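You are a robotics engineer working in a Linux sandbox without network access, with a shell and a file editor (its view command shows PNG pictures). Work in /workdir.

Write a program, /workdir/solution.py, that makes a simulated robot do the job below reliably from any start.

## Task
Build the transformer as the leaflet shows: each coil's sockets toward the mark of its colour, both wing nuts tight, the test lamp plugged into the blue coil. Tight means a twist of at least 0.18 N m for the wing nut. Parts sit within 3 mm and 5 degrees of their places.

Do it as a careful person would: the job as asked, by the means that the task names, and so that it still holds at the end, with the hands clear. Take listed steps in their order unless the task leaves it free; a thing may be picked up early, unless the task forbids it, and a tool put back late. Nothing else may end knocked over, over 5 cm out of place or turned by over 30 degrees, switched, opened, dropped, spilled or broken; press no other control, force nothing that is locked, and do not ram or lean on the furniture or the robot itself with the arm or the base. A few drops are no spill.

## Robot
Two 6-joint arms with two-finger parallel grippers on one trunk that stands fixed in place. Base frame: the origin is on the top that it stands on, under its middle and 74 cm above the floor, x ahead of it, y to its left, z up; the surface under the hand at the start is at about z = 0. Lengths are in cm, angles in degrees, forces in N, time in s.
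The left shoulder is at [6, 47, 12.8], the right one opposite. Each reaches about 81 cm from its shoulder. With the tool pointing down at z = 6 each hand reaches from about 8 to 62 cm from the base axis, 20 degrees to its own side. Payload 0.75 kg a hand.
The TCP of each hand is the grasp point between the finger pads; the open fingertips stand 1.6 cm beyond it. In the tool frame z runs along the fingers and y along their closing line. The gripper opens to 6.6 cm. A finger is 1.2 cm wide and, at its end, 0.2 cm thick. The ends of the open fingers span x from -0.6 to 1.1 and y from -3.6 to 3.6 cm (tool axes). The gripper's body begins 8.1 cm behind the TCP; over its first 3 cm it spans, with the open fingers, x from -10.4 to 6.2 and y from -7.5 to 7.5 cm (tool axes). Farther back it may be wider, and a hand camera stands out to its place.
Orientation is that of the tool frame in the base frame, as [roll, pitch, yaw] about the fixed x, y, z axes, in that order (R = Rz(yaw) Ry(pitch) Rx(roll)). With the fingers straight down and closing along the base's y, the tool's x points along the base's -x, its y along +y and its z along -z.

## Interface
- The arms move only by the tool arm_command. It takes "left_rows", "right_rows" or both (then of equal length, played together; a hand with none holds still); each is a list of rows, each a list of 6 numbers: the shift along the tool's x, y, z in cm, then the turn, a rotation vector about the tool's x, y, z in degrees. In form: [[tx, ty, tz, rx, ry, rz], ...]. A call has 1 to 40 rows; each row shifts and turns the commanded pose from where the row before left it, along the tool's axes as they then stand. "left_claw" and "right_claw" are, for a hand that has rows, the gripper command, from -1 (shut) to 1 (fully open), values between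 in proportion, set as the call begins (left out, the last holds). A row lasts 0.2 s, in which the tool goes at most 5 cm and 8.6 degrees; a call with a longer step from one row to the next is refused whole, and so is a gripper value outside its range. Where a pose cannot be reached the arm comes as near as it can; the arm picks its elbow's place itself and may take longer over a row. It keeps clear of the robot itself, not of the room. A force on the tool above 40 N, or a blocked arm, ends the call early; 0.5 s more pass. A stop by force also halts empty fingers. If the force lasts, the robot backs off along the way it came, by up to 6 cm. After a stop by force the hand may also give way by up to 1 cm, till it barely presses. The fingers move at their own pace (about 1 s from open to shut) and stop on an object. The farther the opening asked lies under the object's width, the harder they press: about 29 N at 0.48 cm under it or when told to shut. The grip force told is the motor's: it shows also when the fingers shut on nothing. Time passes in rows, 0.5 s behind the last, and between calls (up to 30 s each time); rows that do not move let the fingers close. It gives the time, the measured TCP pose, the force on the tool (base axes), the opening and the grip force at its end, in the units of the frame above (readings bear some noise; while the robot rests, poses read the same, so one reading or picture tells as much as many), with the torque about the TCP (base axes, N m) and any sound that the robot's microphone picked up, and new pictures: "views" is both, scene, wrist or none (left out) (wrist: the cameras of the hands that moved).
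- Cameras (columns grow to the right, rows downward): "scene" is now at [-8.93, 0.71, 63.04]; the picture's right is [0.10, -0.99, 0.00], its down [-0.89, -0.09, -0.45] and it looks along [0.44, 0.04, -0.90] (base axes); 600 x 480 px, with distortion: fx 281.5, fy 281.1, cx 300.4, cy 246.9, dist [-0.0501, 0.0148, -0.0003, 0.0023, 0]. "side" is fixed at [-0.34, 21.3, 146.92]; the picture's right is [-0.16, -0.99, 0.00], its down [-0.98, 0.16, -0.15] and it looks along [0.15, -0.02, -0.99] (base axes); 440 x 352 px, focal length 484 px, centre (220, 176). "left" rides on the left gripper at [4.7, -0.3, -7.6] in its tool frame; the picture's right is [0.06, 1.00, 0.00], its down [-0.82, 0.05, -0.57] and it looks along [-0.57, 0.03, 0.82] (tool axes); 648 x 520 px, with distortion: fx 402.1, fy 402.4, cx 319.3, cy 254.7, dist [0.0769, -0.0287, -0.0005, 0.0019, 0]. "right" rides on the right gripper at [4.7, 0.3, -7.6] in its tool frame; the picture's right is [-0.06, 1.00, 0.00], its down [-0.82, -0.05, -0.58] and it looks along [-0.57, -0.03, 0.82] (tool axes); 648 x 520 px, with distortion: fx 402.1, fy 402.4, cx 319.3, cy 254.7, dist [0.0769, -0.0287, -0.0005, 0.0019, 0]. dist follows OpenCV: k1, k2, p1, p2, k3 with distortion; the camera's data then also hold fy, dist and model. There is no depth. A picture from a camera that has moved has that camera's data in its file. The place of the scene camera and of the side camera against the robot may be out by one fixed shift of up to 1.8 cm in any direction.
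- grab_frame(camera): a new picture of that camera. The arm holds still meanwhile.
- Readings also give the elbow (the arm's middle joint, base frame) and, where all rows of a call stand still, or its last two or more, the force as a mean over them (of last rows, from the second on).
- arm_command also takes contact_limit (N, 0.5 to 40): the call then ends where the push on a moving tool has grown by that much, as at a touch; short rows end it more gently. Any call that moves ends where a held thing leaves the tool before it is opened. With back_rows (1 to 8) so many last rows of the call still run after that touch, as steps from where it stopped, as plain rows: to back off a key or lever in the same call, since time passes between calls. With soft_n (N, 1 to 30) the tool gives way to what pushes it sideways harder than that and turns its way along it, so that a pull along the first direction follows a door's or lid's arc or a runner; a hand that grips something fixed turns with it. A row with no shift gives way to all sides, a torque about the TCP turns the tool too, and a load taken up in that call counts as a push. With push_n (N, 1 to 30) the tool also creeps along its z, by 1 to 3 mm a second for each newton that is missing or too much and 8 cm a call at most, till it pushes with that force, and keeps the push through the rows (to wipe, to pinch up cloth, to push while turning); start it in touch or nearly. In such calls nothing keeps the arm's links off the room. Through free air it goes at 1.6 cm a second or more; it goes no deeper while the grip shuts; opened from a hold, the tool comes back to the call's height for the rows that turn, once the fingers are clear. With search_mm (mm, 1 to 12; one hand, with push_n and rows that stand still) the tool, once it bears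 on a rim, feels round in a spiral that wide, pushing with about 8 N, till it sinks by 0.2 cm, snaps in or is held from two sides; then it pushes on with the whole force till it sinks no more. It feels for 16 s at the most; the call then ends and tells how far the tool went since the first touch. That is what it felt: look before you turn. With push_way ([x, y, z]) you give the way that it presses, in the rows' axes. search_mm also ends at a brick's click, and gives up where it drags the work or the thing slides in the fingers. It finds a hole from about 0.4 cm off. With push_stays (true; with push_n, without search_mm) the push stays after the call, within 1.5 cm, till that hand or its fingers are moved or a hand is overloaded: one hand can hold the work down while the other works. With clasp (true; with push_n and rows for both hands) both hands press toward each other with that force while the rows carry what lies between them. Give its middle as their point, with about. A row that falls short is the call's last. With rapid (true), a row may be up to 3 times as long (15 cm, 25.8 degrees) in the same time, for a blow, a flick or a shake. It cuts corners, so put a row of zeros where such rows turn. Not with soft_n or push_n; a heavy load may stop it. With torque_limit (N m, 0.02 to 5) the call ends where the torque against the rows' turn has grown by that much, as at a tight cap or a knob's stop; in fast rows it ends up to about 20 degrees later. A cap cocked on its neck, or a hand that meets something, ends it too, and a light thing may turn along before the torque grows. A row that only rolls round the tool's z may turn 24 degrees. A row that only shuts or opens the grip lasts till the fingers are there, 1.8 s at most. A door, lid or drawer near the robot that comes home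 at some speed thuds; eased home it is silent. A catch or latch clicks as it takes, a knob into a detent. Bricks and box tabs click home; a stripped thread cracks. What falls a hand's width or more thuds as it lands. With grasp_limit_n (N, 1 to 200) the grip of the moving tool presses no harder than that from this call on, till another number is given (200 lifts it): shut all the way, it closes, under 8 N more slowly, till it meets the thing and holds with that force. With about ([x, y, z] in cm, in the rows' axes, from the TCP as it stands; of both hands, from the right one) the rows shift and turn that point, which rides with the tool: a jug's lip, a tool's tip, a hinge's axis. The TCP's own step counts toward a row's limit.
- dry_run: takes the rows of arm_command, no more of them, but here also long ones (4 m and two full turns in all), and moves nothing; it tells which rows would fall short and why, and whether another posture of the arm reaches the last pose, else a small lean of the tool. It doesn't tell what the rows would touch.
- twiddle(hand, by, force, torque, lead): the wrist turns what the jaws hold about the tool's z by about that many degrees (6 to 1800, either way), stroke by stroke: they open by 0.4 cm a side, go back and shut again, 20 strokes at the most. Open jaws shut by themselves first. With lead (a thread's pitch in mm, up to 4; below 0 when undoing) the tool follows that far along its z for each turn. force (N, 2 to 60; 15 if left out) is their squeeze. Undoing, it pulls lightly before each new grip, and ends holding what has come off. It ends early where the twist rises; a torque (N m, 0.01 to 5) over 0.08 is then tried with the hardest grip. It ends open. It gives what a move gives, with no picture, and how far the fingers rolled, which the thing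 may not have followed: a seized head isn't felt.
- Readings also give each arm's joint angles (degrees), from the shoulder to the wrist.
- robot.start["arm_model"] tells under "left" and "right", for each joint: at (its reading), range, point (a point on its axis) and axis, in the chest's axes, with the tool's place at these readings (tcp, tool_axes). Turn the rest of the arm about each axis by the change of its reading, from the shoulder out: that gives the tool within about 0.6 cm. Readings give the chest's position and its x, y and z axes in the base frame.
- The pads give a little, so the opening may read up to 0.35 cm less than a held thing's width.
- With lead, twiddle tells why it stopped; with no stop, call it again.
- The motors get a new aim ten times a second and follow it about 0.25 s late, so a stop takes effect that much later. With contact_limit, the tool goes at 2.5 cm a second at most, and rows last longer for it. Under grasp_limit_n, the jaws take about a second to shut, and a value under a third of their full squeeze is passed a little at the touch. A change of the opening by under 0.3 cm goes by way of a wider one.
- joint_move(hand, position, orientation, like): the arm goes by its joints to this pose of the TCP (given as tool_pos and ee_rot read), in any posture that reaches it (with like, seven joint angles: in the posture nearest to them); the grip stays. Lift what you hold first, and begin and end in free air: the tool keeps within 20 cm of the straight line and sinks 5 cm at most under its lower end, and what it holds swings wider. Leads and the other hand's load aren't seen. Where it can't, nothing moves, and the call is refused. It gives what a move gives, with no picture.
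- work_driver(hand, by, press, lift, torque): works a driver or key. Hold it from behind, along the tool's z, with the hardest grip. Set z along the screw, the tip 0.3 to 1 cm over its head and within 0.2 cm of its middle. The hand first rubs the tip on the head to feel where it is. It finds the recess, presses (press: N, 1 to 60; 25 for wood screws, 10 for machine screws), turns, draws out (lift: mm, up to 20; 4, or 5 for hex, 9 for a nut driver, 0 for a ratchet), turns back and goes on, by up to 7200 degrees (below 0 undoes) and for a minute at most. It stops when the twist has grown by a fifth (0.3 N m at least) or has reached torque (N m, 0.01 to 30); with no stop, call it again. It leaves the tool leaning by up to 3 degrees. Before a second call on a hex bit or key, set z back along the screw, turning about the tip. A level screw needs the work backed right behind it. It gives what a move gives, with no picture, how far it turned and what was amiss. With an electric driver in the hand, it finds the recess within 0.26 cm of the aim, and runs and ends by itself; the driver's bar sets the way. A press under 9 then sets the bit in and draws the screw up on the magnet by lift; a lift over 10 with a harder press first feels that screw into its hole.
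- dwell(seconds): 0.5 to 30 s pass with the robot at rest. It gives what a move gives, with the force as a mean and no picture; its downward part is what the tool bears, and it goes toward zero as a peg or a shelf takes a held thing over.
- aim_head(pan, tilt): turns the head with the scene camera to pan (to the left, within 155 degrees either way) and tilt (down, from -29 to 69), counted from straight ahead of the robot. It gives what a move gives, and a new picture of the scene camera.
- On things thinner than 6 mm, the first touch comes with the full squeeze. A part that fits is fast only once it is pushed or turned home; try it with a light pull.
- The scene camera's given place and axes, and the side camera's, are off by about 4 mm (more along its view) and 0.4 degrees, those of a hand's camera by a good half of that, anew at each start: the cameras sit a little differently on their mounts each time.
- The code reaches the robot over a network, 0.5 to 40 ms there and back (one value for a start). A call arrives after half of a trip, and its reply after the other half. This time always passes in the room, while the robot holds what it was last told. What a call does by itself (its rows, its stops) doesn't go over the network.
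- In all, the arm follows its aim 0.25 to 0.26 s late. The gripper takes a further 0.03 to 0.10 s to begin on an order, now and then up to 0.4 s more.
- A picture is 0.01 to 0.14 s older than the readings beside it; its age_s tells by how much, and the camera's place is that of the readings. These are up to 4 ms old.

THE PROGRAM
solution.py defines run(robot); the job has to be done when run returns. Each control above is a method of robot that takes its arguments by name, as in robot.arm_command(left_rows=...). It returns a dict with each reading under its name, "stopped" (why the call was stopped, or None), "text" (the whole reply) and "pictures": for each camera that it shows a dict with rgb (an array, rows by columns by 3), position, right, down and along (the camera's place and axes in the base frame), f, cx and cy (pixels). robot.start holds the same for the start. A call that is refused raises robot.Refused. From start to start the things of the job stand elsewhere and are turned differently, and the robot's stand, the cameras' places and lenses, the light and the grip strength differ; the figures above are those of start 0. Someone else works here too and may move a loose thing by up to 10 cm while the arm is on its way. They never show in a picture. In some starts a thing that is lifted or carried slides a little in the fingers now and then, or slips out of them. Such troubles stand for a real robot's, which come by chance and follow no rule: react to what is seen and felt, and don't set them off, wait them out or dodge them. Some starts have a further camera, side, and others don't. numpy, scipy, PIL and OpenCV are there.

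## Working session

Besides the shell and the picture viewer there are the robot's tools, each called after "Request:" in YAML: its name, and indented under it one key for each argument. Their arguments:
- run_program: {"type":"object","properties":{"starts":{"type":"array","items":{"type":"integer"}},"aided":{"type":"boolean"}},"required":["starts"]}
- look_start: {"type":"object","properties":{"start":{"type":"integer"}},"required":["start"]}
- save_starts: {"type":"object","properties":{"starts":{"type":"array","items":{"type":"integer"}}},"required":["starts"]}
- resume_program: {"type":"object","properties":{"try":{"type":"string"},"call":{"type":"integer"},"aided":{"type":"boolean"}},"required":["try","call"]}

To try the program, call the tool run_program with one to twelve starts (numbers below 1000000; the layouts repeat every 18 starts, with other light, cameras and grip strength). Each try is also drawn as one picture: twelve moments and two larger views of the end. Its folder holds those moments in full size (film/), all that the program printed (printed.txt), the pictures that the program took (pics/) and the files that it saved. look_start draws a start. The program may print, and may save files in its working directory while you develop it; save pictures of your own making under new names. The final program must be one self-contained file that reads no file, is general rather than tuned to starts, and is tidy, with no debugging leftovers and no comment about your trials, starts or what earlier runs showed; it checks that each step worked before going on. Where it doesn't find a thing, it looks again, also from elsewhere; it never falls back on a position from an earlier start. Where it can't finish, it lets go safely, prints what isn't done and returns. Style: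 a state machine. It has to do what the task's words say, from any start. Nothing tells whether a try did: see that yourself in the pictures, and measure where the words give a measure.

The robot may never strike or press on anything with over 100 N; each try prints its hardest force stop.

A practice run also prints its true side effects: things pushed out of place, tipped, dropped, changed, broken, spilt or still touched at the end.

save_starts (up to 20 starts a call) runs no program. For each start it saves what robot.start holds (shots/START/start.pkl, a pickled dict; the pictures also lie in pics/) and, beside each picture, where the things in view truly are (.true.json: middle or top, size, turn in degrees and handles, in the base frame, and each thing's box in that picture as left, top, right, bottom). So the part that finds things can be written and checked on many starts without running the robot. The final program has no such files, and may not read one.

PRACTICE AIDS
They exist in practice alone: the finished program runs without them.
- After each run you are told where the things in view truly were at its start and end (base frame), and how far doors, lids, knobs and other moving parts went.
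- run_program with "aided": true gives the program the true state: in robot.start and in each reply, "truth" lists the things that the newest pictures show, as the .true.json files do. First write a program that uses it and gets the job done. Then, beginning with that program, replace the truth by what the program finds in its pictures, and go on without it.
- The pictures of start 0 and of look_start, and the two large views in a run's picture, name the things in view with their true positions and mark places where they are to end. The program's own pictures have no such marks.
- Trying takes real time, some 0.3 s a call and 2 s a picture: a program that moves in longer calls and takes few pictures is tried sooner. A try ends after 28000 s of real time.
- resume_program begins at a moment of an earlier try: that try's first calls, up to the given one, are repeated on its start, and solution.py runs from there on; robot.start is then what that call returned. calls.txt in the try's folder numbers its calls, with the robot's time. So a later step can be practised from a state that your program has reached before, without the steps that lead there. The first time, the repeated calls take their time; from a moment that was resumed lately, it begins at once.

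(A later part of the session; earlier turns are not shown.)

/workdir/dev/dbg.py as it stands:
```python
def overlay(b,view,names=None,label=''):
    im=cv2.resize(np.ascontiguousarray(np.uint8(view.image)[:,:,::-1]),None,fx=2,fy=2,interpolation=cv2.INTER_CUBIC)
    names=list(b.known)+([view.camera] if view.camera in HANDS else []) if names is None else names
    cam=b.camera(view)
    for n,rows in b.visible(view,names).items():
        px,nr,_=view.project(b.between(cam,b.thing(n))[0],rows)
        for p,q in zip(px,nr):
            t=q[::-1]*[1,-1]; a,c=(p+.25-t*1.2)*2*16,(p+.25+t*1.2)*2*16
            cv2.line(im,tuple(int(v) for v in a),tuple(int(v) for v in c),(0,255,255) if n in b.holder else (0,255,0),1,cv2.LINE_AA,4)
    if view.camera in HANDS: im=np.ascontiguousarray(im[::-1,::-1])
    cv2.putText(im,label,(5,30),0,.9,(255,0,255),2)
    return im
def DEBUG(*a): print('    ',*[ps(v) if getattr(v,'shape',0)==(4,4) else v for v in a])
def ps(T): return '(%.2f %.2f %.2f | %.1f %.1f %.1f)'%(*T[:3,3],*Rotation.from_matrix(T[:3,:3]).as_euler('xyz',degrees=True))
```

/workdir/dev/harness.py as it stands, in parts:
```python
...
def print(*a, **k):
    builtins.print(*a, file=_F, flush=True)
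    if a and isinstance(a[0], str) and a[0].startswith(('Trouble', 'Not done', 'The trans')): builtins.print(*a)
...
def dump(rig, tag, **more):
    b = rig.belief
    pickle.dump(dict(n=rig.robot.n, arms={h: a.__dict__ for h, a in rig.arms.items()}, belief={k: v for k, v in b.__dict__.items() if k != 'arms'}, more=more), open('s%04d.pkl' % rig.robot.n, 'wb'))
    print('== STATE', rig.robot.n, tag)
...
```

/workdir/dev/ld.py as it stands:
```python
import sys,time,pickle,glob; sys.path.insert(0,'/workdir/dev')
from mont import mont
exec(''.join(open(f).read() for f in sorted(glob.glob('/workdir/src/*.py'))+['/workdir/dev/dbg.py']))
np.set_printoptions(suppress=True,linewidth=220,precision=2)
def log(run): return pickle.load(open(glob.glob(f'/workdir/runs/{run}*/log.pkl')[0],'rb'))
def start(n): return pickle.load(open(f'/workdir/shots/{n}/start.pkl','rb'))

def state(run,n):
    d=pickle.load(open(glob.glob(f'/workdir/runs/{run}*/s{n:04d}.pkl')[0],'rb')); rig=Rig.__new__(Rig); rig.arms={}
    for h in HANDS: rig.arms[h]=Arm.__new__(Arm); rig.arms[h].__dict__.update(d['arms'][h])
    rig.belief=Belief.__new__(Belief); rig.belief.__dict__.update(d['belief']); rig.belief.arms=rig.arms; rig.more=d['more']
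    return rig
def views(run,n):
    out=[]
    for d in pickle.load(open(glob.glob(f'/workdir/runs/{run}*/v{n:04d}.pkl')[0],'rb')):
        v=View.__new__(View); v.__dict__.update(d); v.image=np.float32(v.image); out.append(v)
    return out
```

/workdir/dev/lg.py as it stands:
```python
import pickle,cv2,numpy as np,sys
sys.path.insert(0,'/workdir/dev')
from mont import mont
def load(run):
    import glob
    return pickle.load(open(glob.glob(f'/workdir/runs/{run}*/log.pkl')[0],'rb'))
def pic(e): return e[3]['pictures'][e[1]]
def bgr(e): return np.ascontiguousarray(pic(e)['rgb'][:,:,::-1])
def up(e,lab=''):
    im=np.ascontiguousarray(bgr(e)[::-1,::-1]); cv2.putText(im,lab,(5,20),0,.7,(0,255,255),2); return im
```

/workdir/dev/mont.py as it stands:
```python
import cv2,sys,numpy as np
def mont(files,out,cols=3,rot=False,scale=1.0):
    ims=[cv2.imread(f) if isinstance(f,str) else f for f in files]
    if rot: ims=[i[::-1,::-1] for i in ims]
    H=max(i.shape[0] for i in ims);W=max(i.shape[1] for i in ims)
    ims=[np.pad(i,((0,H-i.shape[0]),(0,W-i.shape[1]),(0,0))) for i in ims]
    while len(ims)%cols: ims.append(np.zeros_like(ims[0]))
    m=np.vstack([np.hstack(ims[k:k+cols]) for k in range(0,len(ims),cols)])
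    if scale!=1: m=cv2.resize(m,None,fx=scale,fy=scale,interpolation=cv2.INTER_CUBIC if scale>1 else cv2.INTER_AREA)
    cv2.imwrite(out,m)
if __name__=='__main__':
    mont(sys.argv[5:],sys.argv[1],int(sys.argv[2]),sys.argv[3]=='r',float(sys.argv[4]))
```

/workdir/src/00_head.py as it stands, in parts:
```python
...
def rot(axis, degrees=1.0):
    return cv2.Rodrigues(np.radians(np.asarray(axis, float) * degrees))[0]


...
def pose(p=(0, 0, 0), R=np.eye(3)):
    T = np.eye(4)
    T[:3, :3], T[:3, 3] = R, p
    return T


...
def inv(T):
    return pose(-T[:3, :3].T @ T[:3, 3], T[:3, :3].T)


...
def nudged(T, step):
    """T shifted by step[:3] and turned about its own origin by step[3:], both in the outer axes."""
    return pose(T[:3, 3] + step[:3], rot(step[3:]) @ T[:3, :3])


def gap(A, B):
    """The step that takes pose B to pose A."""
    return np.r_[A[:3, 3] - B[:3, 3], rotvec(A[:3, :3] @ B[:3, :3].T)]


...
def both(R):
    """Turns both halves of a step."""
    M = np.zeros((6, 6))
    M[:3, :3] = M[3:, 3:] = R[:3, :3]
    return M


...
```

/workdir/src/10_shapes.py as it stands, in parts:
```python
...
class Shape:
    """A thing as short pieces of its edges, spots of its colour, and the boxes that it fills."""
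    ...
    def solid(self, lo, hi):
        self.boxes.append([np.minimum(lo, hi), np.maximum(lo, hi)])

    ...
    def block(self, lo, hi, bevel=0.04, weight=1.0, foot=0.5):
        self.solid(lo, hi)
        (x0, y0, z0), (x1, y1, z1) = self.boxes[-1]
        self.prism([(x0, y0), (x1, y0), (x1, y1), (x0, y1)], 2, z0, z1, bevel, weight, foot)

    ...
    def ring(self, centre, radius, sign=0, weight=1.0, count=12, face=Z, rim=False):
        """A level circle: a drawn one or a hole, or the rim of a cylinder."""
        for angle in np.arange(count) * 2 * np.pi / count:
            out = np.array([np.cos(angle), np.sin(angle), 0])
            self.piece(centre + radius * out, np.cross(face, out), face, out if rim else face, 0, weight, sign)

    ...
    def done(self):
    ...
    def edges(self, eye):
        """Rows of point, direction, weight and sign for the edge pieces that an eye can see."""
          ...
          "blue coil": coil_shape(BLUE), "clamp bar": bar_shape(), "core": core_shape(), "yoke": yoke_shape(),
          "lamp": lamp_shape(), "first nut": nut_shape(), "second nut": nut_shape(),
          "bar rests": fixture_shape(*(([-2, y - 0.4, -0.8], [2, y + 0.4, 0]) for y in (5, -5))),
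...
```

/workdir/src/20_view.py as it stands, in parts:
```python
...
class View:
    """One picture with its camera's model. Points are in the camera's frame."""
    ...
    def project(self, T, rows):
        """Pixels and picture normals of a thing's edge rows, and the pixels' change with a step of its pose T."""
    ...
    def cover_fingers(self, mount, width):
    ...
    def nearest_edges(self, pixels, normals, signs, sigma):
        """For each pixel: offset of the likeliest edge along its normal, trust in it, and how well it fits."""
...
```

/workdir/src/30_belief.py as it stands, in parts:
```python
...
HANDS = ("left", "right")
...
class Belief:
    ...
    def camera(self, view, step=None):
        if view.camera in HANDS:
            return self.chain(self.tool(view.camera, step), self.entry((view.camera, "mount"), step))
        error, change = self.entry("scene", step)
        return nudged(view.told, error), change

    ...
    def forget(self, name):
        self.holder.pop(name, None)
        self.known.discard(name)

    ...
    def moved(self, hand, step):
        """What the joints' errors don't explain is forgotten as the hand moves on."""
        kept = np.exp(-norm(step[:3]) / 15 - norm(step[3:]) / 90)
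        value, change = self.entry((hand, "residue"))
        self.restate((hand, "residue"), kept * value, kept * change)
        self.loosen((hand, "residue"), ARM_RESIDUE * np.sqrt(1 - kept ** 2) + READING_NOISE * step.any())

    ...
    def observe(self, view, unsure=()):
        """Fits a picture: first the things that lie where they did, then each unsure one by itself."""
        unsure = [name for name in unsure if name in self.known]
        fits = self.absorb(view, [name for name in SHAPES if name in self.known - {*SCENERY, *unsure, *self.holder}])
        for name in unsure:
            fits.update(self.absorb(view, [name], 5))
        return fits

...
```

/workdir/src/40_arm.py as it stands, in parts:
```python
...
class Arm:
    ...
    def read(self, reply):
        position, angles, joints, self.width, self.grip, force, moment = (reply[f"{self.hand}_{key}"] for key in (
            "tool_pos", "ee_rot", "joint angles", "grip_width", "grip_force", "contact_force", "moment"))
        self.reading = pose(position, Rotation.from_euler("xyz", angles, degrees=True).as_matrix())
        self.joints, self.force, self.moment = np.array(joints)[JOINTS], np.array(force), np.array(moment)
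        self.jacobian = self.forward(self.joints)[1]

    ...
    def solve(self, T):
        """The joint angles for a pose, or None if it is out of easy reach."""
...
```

View /tmp/m.png

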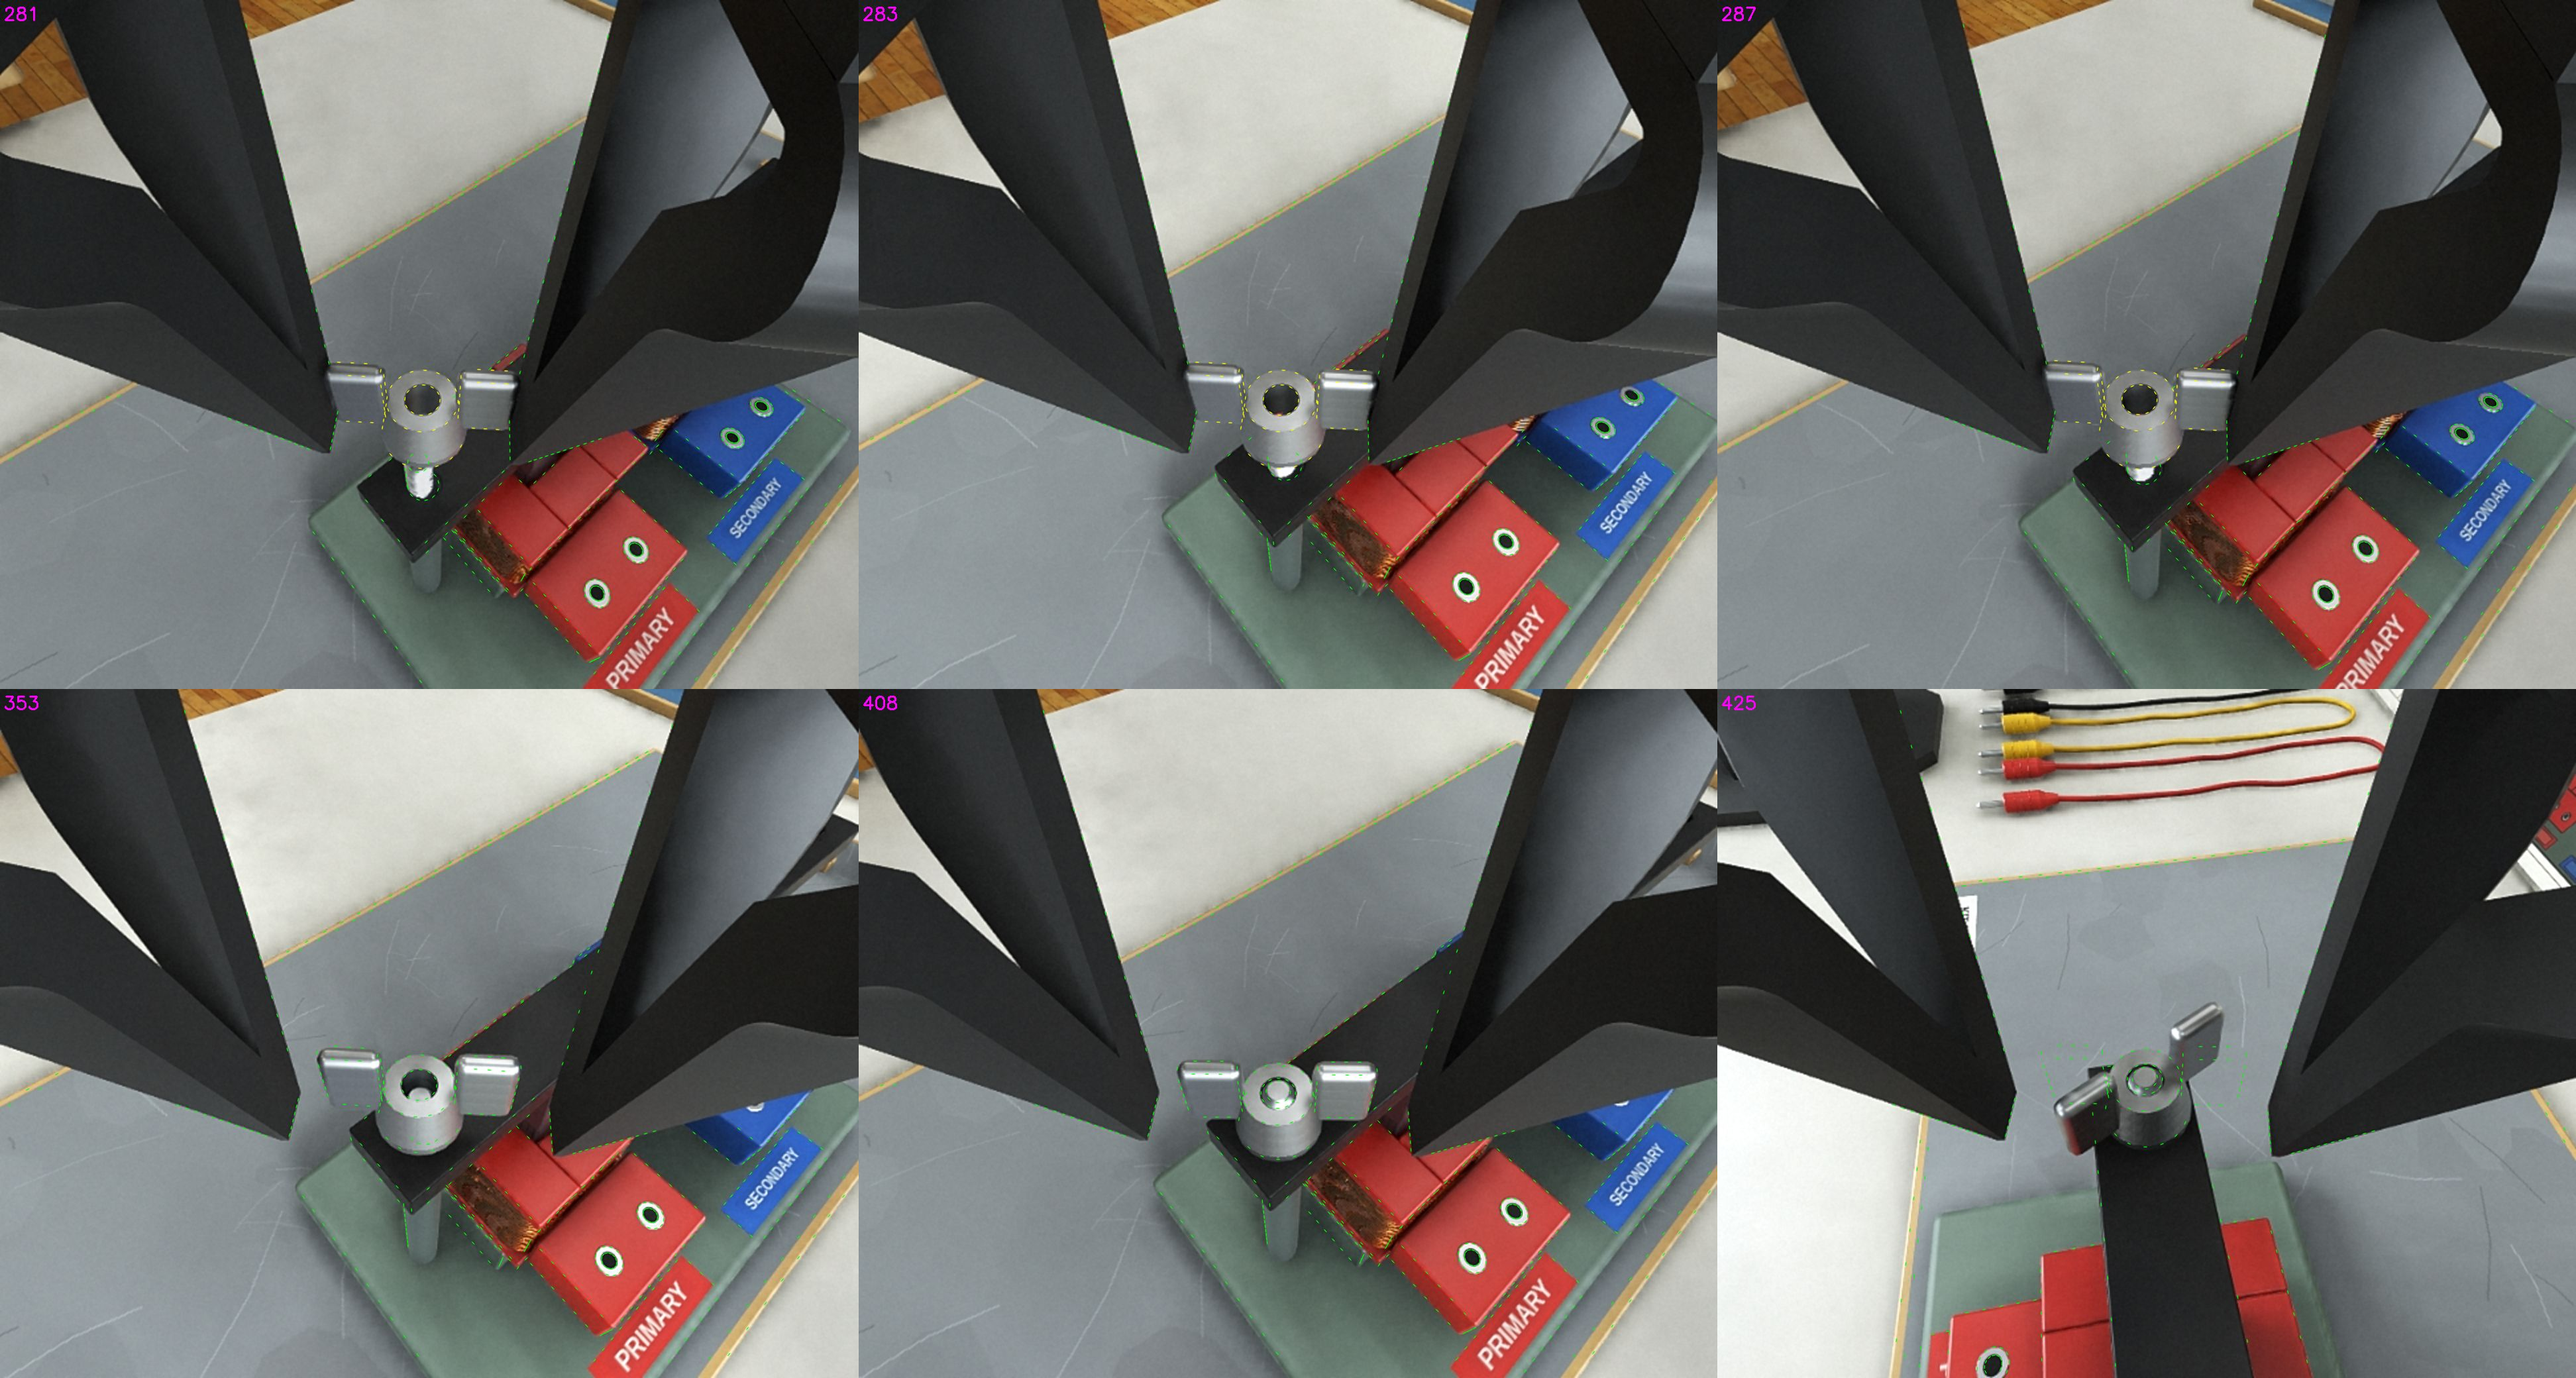

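```bash
cd /workdir && ls runs/016_start3/pics | head -5; ls runs/016_start3/pics | wc -l; python - <<'E'
import json,glob
t=json.load(open(glob.glob('shots/3/pics/*scene*.true.json')[0]))
for x in (t if isinstance(t,list) else t.get('things',t)):
    if 'nut' in x['name'] or 'lamp' in x['name'] or 'bar' in x['name']: print(x)
E
ls runs/016_start3/s0*.pkl | head -30; sed -n 1,3p runs/016_start3/calls.txt | cut -c1-200; cat dev/calib.py | head -60
```

```text
283_right.json
283_right.png
285_right.json
285_right.png
288_right.json
280
{'name': 'clamp bar', 'centre': [29.8, -22.5, 2.2], 'size': [18.0, 2.0, 0.8], 'yaw': -90.0, 'tilt': 0, 'foot_top_z': [1.8, 2.6], 'box': [335, 279, 407, 293]}
{'name': 'wing nut', 'centre': [20.9, -16.0, 2.0], 'size': [3.4, 1.6, 2.0], 'yaw': -160.0, 'tilt': 0, 'foot_top_z': [1.0, 3.0], 'box': [349, 314, 358, 329]}
{'name': 'wing nut', 'centre': [23.3, -21.2, 2.0], 'size': [3.4, 1.6, 2.0], 'yaw': -160.0, 'tilt': 0, 'foot_top_z': [1.0, 3.0], 'box': [368, 303, 378, 317]}
{'name': 'test lamp', 'centre': [22.1, -27.5, 3.8], 'size': [3.6, 1.7, 4.9], 'yaw': -90.0, 'tilt': 0, 'foot_top_z': [1.3, 6.2], 'box': [393, 303, 410, 315]}
{'name': 'knurled nut', 'centre': [21.9, -44.5, 1.7], 'size': [2.5, 2.5, 1.4], 'yaw': 180.0, 'tilt': 0, 'foot_top_z': [1.0, 2.4], 'box': [461, 300, 474, 312]}
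runs/016_start3/s0249.pkl
runs/016_start3/s0257.pkl
runs/016_start3/s0262.pkl
runs/016_start3/s0266.pkl
runs/016_start3/s0279.pkl
runs/016_start3/s0314.pkl
runs/016_start3/s0315.pkl
runs/016_start3/s0320.pkl
runs/016_start3/s0324.pkl
runs/016_start3/s0332.pkl
runs/016_start3/s0349.pkl
runs/016_start3/s0425.pkl
runs/016_start3/s0427.pkl
runs/016_start3/s0437.pkl
runs/016_start3/s0442.pkl
runs/016_start3/s0444.pkl
runs/016_start3/s0454.pkl
runs/016_start3/s0461.pkl
runs/016_start3/s0463.pkl
runs/016_start3/s0498.pkl
runs/016_start3/s0523.pkl
runs/016_start3/s0528.pkl
runs/016_start3/s0530.pkl
runs/016_start3/s0555.pkl
runs/016_start3/s0558.pkl
runs/016_start3/s0593.pkl
runs/016_start3/s0603.pkl
runs/016_start3/s0612.pkl
1 0.3 s grab_frame
2 16.2 s arm_command
3 19.4 s arm_command
import sys; sys.path.insert(0,'/workdir/dev')
from lg import *; from fit0 import *
import copy
D=copy.deepcopy(shapes0.D); D['coil']['sx']=-4.25; D['stand']['sh']=11.2
Wd,S=world(D); BT=[T for k,T in Wd]; kinds=[k for k,T in Wd]; BT0=list(BT)
views=[]
for run,idx in(('003',list(range(16))+list(range(51,62))),('002',range(7,16))):
    L=load(run)
    for i in idx:
        e=L[i];h=e[1];v=View(pic(e));v.T0=tool(e[2],h);v.M=inv(v.T0)@v.T; v.mask=finger_mask(v,v.M,e[2][h+'_grip_width'],14)
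        v.X,q=locate(v,v.T0,v.M,list(zip([S[k] for k in kinds],BT)),np.array([.7,.7,.7,3,3,3]),3); v.name=(run,i,h); v.rd=e[2]; views.append(v)
keys=[(k,n) for k in D for n in D[k] if (k,n) not in[('stand','pb'),('stand','pz'),('core','ph')]]; D0=copy.deepcopy(D)
nv,nb,nk=len(views),len(BT),len(keys); N=6*nv+6*nb+nk
for it,sig in enumerate([6,6,5,5,4,4,3,3,3,2,2,2,1.5,1.5,1.2,1,1,1,1,1]):
    S={k:shapes0.MAKE[k](D[k]) for k in D}; bodies=list(zip([S[k] for k in kinds],BT)); S2={}
    for k,n in keys:
        for eps in(1e-4,-1e-4):
            d=dict(D[k]); d[n]+=eps; s=shapes0.MAKE[k](d)
            if len(s.rows)==len(S[k].rows): S2[k,n]=(s,eps); break
    H=np.zeros((N,N)); g=np.zeros(N); tot=[]
    for a,v in enumerate(views):
        C=v.X@v.M; Sm=samples(v,C,bodies); uv,n,d,conf,q=match(v,C,Sm,sig,int(2.5*sig+1)); P=Sm[0]; ids=Sm[4]
        J=jac(v,C,P); nJ=np.einsum('ni,nij->nj',n,J); A=np.zeros((len(P),N))
        A[:,6*a:6*a+6]=-np.einsum('ni,nij->nj',n,six(J,P,v.X[:3,3]))
        for b in np.unique(ids[:,0]):
            m=ids[:,0]==b; A[m,6*nv+6*b:6*nv+6*b+6]=np.einsum('ni,nij->nj',n[m],six(J[m],P[m],BT[b][:3,3]))
            eye=apply(inv(BT[b]),C[:3,3]); p0=S[kinds[b]].seen_from(eye,True)[0][ids[m,1]]
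            for c,(k,nm) in enumerate(keys):
                if k==kinds[b]:
                    s,eps=S2[k,nm]; A[m,6*nv+6*nb+c]=(nJ[m]*(((s.seen_from(eye,True)[0][ids[m,1]]-p0)/eps)@BT[b][:3,:3].T)).sum(1)
        w=Sm[2]*conf/sig**2; H+=A.T@(A*w[:,None]); g+=A.T@(w*d); v.q=(q*Sm[2]).sum()/Sm[2].sum(); tot.append(v.q)
        sd=np.array([1,1,1,4,4,4.]); sl=slice(6*a,6*a+6); H[sl,sl]+=np.diag(1/sd**2); g[sl]-=gap(v.X,v.T0)/sd**2
    for b in range(nb):
        sd=np.array([.3 if b==0 else .02,.02,{0:.2,8:.2}.get(b,.002),.01,.01,.3]); sl=slice(6*nv+6*b,6*nv+6*b+6); H[sl,sl]+=np.diag(1/sd**2); g[sl]-=gap(BT[b],BT0[b])/sd**2
    for c,(k,nm) in enumerate(keys):
        j=6*nv+6*nb+c; H[j,j]+=1/.2**2; g[j]-=(D[k][nm]-D0[k][nm])/.2**2
    x=np.linalg.solve(H,g)*1.3
    for a,v in enumerate(views): v.X=nudged(v.X,x[6*a:6*a+6])
    for b in range(nb): BT[b]=nudged(BT[b],x[6*nv+6*b:6*nv+6*b+6])
    for c,(k,nm) in enumerate(keys): D[k][nm]+=x[6*nv+6*nb+c]
    if it in(7,12):
        for v in views:
            X_,q=locate(v,v.X,v.M,bodies,np.array([.4,.4,.4,1.5,1.5,1.5]),3); v.X=X_
for k in D: print(k,{n:round(float(x),3) for n,x in D[k].items()})
for k,T in zip(kinds,BT): print(k,T[:3,3].round(2),round(yaw_of(T),2))
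for v in views: print(v.name,gap(v.X,v.T0).round(2),round(v.q,2),v.rd[v.name[2]+'_joint angles'])
pickle.dump((D,kinds,BT,[(v.name,v.X,v.M,v.T0) for v in views]),open('/workdir/dev/cal.pkl','wb'))
mont([draw(v,v.X@v.M,bodies) for v in views if v.name[1] in(2,3,5,8,52,56) and v.name[0]=='003'],'/tmp/v/a.png',3)
```

```bash
cd /workdir && ls runs/016_start3/pics | grep png | head -60 | tr '\n' ' '; python - <<'E'
import cv2,numpy as np
ims=[]
for n,c in ((283,(640,620)),(353,(630,620)),(408,(630,620)),(328,(630,620)),(332,(630,620)),(425,(640,590))):
    im=cv2.imread(f'runs/016_start3/o{n:04d}l.jpg'); x,y=c
    ims.append(cv2.resize(im[y-120:y+130,x-190:x+190],None,fx=2,fy=2,interpolation=cv2.INTER_CUBIC))
cv2.imwrite('/tmp/m.png',np.vstack([np.hstack(ims[:2]),np.hstack(ims[2:4]),np.hstack(ims[4:])]))
E
```

```text
283_right.png 285_right.png 288_right.png 292_right.png 294_right.png 302_right.png 305_left.png 307_left.png 315_left.png 318_left.png 320_left.png 324_left.png 325_left.png 334_left.png 335_left.png 344_left.png 345_left.png 348_left.png 349_left.png 352_left.png 355_left.png 363_left.png 365_left.png 367_left.png 371_left.png 373_left.png 376_left.png 389_left.png 393_left.png 398_left.png 404_left.png 409_left.png 414_left.png 420_left.png 425_left.png 430_left.png 436_left.png 441_left.png 446_left.png 452_left.png 469_left.png 475_left.png 476_right.png 477_scene.png 480_left.png 481_right.png 482_scene.png 485_left.png 487_left.png 492_left.png 493_right.png 494_scene.png 497_left.png 498_right.png 499_scene.png 502_left.png 504_left.png 511_left.png 512_right.png 513_scene.png 
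```

View /tmp/m.png

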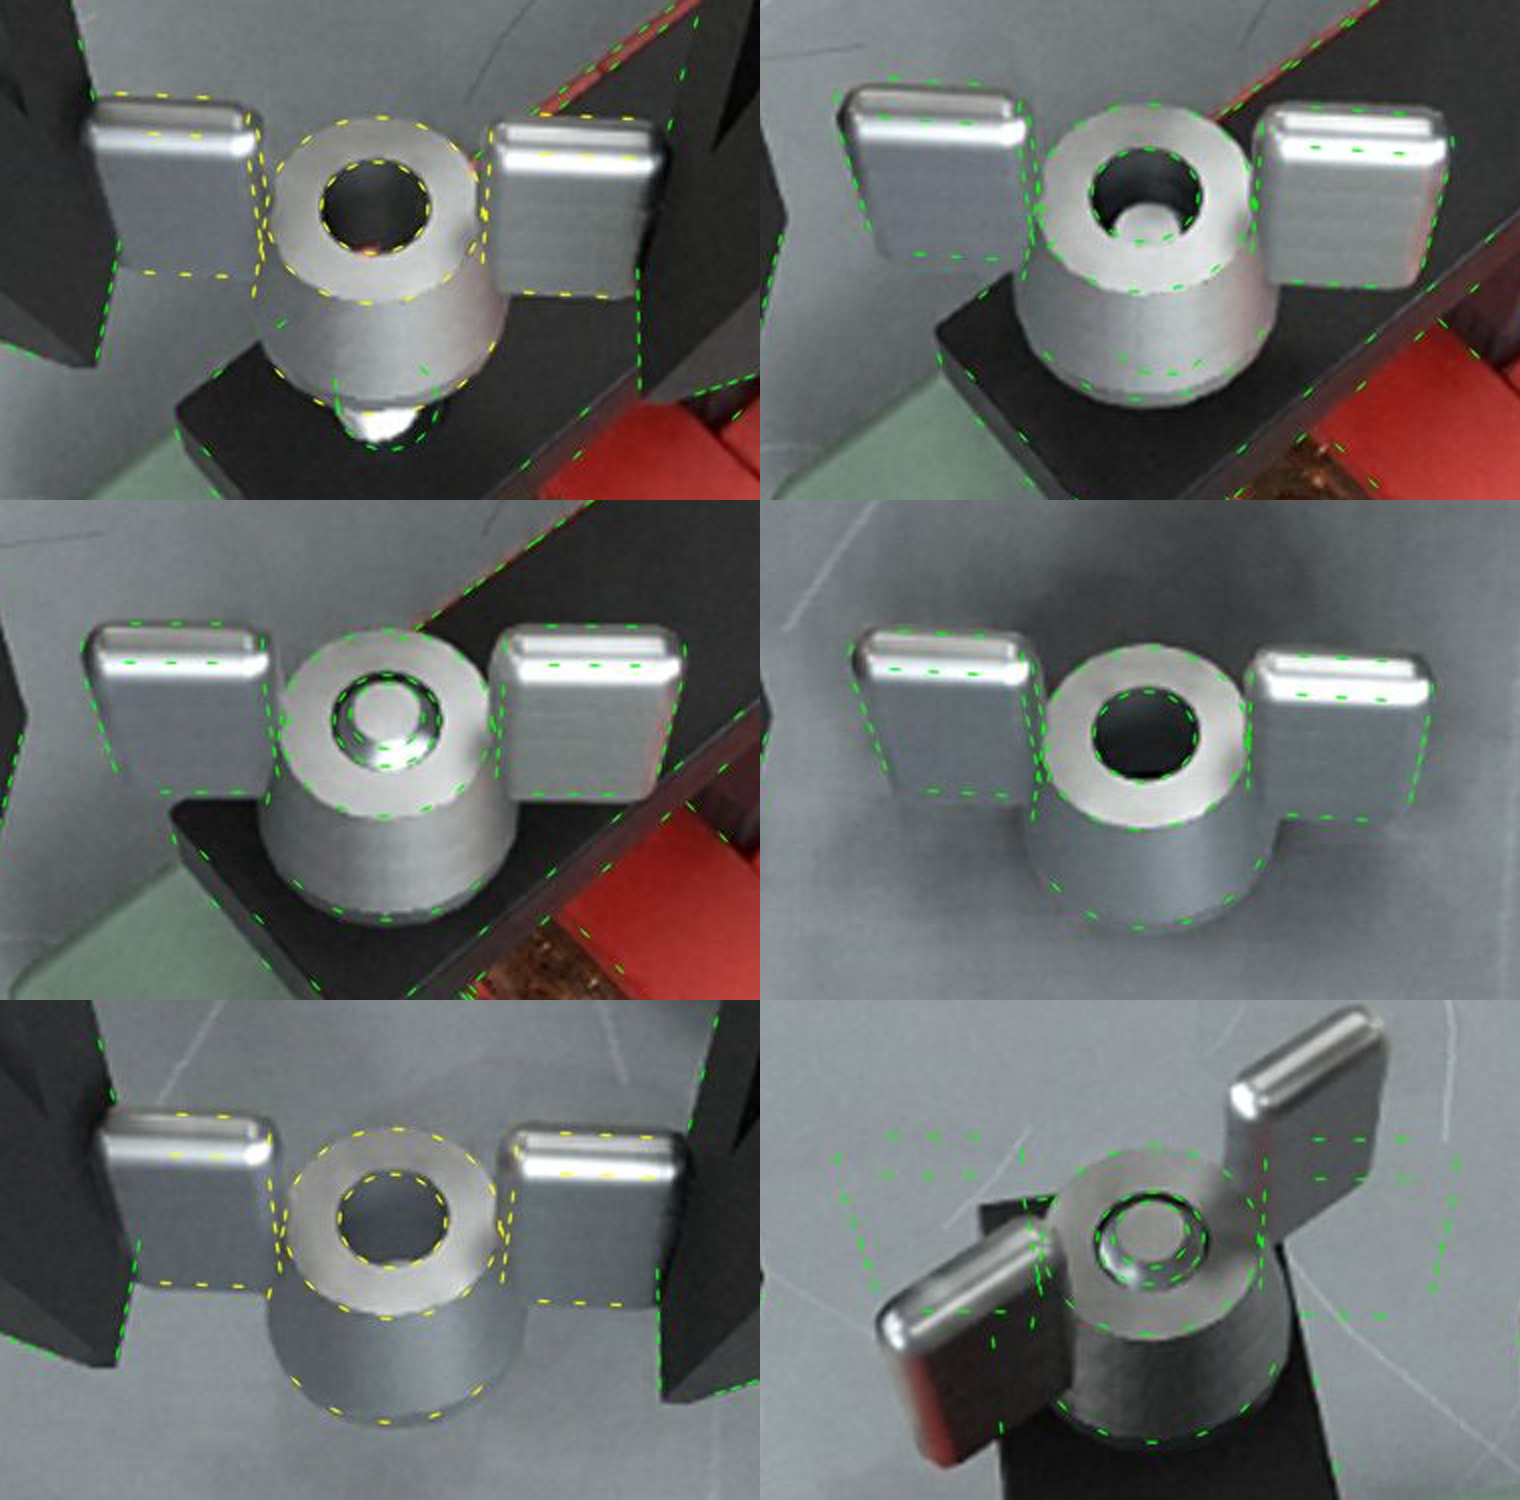

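```bash
cd /workdir && cat >> dev/ld.py <<'E'
import json
def pictures(run):
    """call number -> picture dict"""
    d=glob.glob(f'/workdir/runs/{run}*')[0]; files=sorted(glob.glob(d+'/pics/*.png'),key=lambda f:int(f.split('/')[-1].split('_')[0]))
    calls=[e for e in log(run) if e[1]=='grab_frame']; files=[f for f in files if not f.split('/')[-1].startswith('000_')]
    assert len(files)==len(calls),(len(files),len(calls))
    return {e[0]:f for e,f in zip(calls,files)}
def load_picture(f):
    j=json.load(open(f[:-4]+'.json')); j['rgb']=cv2.imread(f)[:,:,::-1]; return j
def replay(run,rig,first,last):
    """yields (n, view or None, entry) after feeding the readings"""
    P=pictures(run)
    for e in log(run):
        if first<e[0]<=last:
            for hand,arm in rig.arms.items():
                before=arm.reading; arm.read(e[3]); rig.belief.moved(hand,gap(arm.reading,before))
            v=None
            if e[0] in P:
                c=e[2]['camera']; v=View(c,load_picture(P[e[0]]))
                if c in HANDS: v.cover_fingers(rig.belief.value[c,'mount'],rig.arms[c].width)
            yield e[0],v,e
E
cat runs/016_start3/pics/389_left.json | head -c 600; cat > /tmp/n1.py <<'E'
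exec(open('/workdir/dev/ld.py').read())
rig=state('016',349); b=rig.belief; b.forget('first nut'); data=[]; k=0
for n,v,e in replay('016',rig,349,425):
    if v:
        f=b.observe(v); k+=1
        C=inv(b['stand'])@b.camera(v)[0]
        data.append((n,v,C,max(9.95-0.05*k,9.4)))
        print(n,ps(C),{q:round(w[0],2) for q,w in f.items()})
pickle.dump([(n,dict(v.__dict__,cache={}),C,l) for n,v,C,l in data],open('/tmp/nutviews.pkl','wb'))
E
OPENBLAS_NUM_THREADS=1 python /tmp/n1.py
```

```text
{"position": [22.87, 8.57, 22.36], "right": [0.6414, 0.7669, -0.0232], "down": [0.6286, -0.508, 0.5888], "along": [0.4397, -0.3922, -0.808], "f": 402.1, "cx": 319.3, "cy": 254.7, "fy": 402.4, "dist": [0.0769, -0.0287, -0.0005, 0.0019, 0], "model": "radial", "age_s": 0.052}Traceback (most recent call last):
  File "/tmp/n1.py", line 3, in <module>
    for n,v,e in replay('016',rig,349,425):
                 ~~~~~~^^^^^^^^^^^^^^^^^^^
  File "<string>", line 29, in replay
  File "<string>", line 23, in pictures
AssertionError: (140, 139)
```

```bash
cd /workdir && python - <<'E'
exec(open('/workdir/dev/ld.py').read())
d='runs/016_start3'
files=sorted(glob.glob(d+'/pics/*.png'),key=lambda f:int(f.split('/')[-1].split('_')[0]))
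calls=[e for e in log('016') if e[1]=='grab_frame']
print([(f.split('/')[-1],e[0],e[2]['camera']) for f,e in zip(files,calls)][:14])
E
sed -i "s|; files=\[f for f in files if not f.split('/')\[-1\].startswith('000_')\]|; files=files[len(files)-len(calls):]|" dev/ld.py; OPENBLAS_NUM_THREADS=1 python /tmp/n1.py
```

```text
[('283_right.png', 251, 'right'), ('285_right.png', 253, 'right'), ('288_right.png', 257, 'right'), ('292_right.png', 259, 'right'), ('294_right.png', 266, 'right'), ('302_right.png', 269, 'left'), ('305_left.png', 271, 'left'), ('307_left.png', 279, 'left'), ('315_left.png', 281, 'left'), ('318_left.png', 283, 'left'), ('320_left.png', 287, 'left'), ('324_left.png', 288, 'left'), ('325_left.png', 297, 'left'), ('334_left.png', 298, 'left')]Traceback (most recent call last):
  File "/tmp/n1.py", line 3, in <module>
    for n,v,e in replay('016',rig,349,425):
                 ~~~~~~^^^^^^^^^^^^^^^^^^^
  File "<string>", line 33, in replay
  File "<string>", line 842, in read
  File "<string>", line 842, in <genexpr>
KeyError: 'left_tool_pos'
```

```bash
cd /workdir && sed -i "s|            for hand,arm in rig.arms.items():|            for hand,arm in rig.arms.items() if e[1]!='grab_frame' else ():|" dev/ld.py; OPENBLAS_NUM_THREADS=1 python /tmp/n1.py
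```

```text
353 (-3.73 10.86 19.36 | 144.8 0.8 48.8) {'stand': np.float64(0.82), 'red coil': np.float64(0.85), 'blue coil': np.float64(0.88), 'clamp bar': np.float64(0.49)}
358 (-3.70 10.87 19.26 | 144.9 0.7 49.0) {'stand': np.float64(0.8), 'red coil': np.float64(0.83), 'blue coil': np.float64(0.89), 'clamp bar': np.float64(0.49)}
363 (-3.71 10.85 19.21 | 145.0 0.7 49.2) {'stand': np.float64(0.82), 'red coil': np.float64(0.86), 'blue coil': np.float64(0.9), 'clamp bar': np.float64(0.49)}
368 (-3.74 10.83 19.18 | 145.0 0.6 49.2) {'stand': np.float64(0.83), 'red coil': np.float64(0.88), 'blue coil': np.float64(0.89), 'clamp bar': np.float64(0.51)}
373 (-3.75 10.84 19.25 | 145.2 0.5 49.1) {'stand': np.float64(0.83), 'red coil': np.float64(0.87), 'blue coil': np.float64(0.88), 'clamp bar': np.float64(0.53)}
378 (-3.70 10.82 19.20 | 145.1 0.5 48.9) {'stand': np.float64(0.82), 'red coil': np.float64(0.86), 'blue coil': np.float64(0.88), 'clamp bar': np.float64(0.5)}
383 (-3.71 10.81 19.10 | 145.1 0.6 49.0) {'stand': np.float64(0.83), 'red coil': np.float64(0.88), 'blue coil': np.float64(0.9), 'clamp bar': np.float64(0.49)}
388 (-3.72 10.82 19.06 | 145.2 0.6 49.1) {'stand': np.float64(0.83), 'red coil': np.float64(0.88), 'blue coil': np.float64(0.91), 'clamp bar': np.float64(0.49)}
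393 (-3.70 10.77 19.06 | 145.1 0.6 49.0) {'stand': np.float64(0.84), 'red coil': np.float64(0.88), 'blue coil': np.float64(0.9), 'clamp bar': np.float64(0.49)}
398 (-3.77 10.78 18.99 | 145.1 0.7 49.0) {'stand': np.float64(0.85), 'red coil': np.float64(0.87), 'blue coil': np.float64(0.84), 'clamp bar': np.float64(0.49)}
403 (-3.72 10.79 19.11 | 145.2 0.5 49.3) {'stand': np.float64(0.84), 'red coil': np.float64(0.87), 'blue coil': np.float64(0.9), 'clamp bar': np.float64(0.5)}
408 (-3.71 10.79 19.05 | 145.1 0.5 48.8) {'stand': np.float64(0.84), 'red coil': np.float64(0.87), 'blue coil': np.float64(0.9), 'clamp bar': np.float64(0.52)}
425 (-0.42 3.05 18.70 | 145.4 -1.2 171.4) {'stand': np.float64(0.57), 'red coil': np.float64(0.85), 'clamp bar': np.float64(0.41)}
```

```bash
cd /workdir && cat > /tmp/n2.py <<'E'
exec(open('/workdir/dev/ld.py').read())
data=[]
for n,d,C,l in pickle.load(open('/tmp/nutviews.pkl','rb')):
    v=View.__new__(View); v.__dict__.update(d); data.append((n,v,C,l))
def make(p):
    s=Shape(0.12)
    s.solid([-.5,-.5,0],[.5,.5,1.0])
    s.ring([0,0,0],p['r0'],count=32,face=-Z,rim=True)
    s.ring([0,0,p['h1']],p['r1'],count=32,rim=True)
    s.ring([0,0,p['h1']],p['rh'],1,2,count=24)
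    for k in (1,-1): s.block([-p['wt'],k*p['y0'],p['z0']],[p['wt'],k*p['y1'],p['z1']],p['bev'],foot=1)
    return s.done()
P=dict(r0=.8,h1=1.1,r1=.63,rh=.31,wt=.15,y0=.65,y1=1.68,z0=.38,z1=1.97,bev=.08)
keys=[k for k in P if k not in ('bev',)]
poses=[pose([0,7.8,l],rot(Z,135+(0 if n<425 else -16+90+45))) for n,v,C,l in data]
poses[-1]=pose([0,7.8,9.4],rot(Z,-151+90))
off=np.zeros(2)
def px(v,C,T,s):
    A=inv(C)@T; return s.edges(inv(A)[:3,3]),A
for it,sig in enumerate([4,4,3,3,2,2,1.5,1.5,1,1,1,1]):
    s=make(P); N=len(keys)+len(data)*3; H=np.zeros((N,N)); g=np.zeros(N); fit=[]
    for a,(n,v,C,l) in enumerate(data):
        rows,A=px(v,C,poses[a],s); pix,nor,sl=v.project(A,rows)
        o,t,m=v.nearest_edges(pix,nor,rows[:,7],sig); J=np.zeros((len(rows),N))
        for c,k in enumerate(keys):
            for eps in (1e-5,-1e-5):
                r2,_=px(v,C,poses[a],make(dict(P,**{k:P[k]+eps})))
                if len(r2)==len(rows): J[:,c]=((v.project(A,r2)[0]-pix)*nor).sum(1)/eps; break
        J[:,len(keys)+3*a:len(keys)+3*a+3]=(np.einsum('ni,nij->nj',nor,sl)@both(inv(C)))[:,[0,1,5]]
        w=t*rows[:,6]*(rows[:,6]>0.6)/sig**2*(4 if n==425 else 1); H+=J.T@(J*w[:,None]); g+=J.T@(w*o); fit.append(m@rows[:,6]/rows[:,6].sum())
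        i=len(keys)+3*a; H[i,i]+=1/.004**2; H[i+1,i+1]+=1/.004**2; H[i+2,i+2]+=1/25; g[i:i+2]-=(poses[a][:2,3]-[0,7.8])/.004**2
    x=np.linalg.solve(H+np.eye(N)*1,g)
    for c,k in enumerate(keys): P[k]+=x[c]
    for a in range(len(data)): q=x[len(keys)+3*a:][:3]; poses[a]=nudged(poses[a],np.r_[q[:2],0,0,0,q[2]])
print({k:round(float(v),3) for k,v in P.items()},np.round(fit,2)); [print(ps(T)) for T in poses[::3]]
ims=[]
for a in (0,5,11,12):
    n,v,C,l=data[a]; rows,A=px(v,C,poses[a],make(P)); pix,nor,_=v.project(A,rows); c=np.int32(pix.mean(0)); lo=c-[95,65]
    im=cv2.resize(np.uint8(v.image[lo[1]:lo[1]+130,lo[0]:lo[0]+190,::-1]),None,fx=4,fy=4,interpolation=cv2.INTER_CUBIC)
    for p in pix: cv2.circle(im,tuple(np.int32(((p-lo+.5)*4-.5)*16)),16,(0,255,0),-1,cv2.LINE_AA,4)
    ims.append(im)
mont(ims,'/tmp/m.png',2,True)
E
OPENBLAS_NUM_THREADS=1 python /tmp/n2.py
```

```text
{'r0': 0.82, 'h1': 1.18, 'r1': 0.65, 'rh': 0.337, 'wt': 0.141, 'y0': 0.604, 'y1': 1.689, 'z0': 0.345, 'z1': 2.011, 'bev': 0.08} [0.78 0.77 0.77 0.79 0.81 0.83 0.83 0.83 0.82 0.85 0.79 0.77 0.7 ]
(0.01 7.80 9.90 | 0.0 0.0 136.3)
(0.00 7.80 9.75 | 0.0 0.0 137.3)
(0.01 7.80 9.60 | 0.0 0.0 138.1)
(0.00 7.80 9.45 | 0.0 0.0 137.9)
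(-0.01 7.79 9.40 | 0.0 0.0 -61.9)
```

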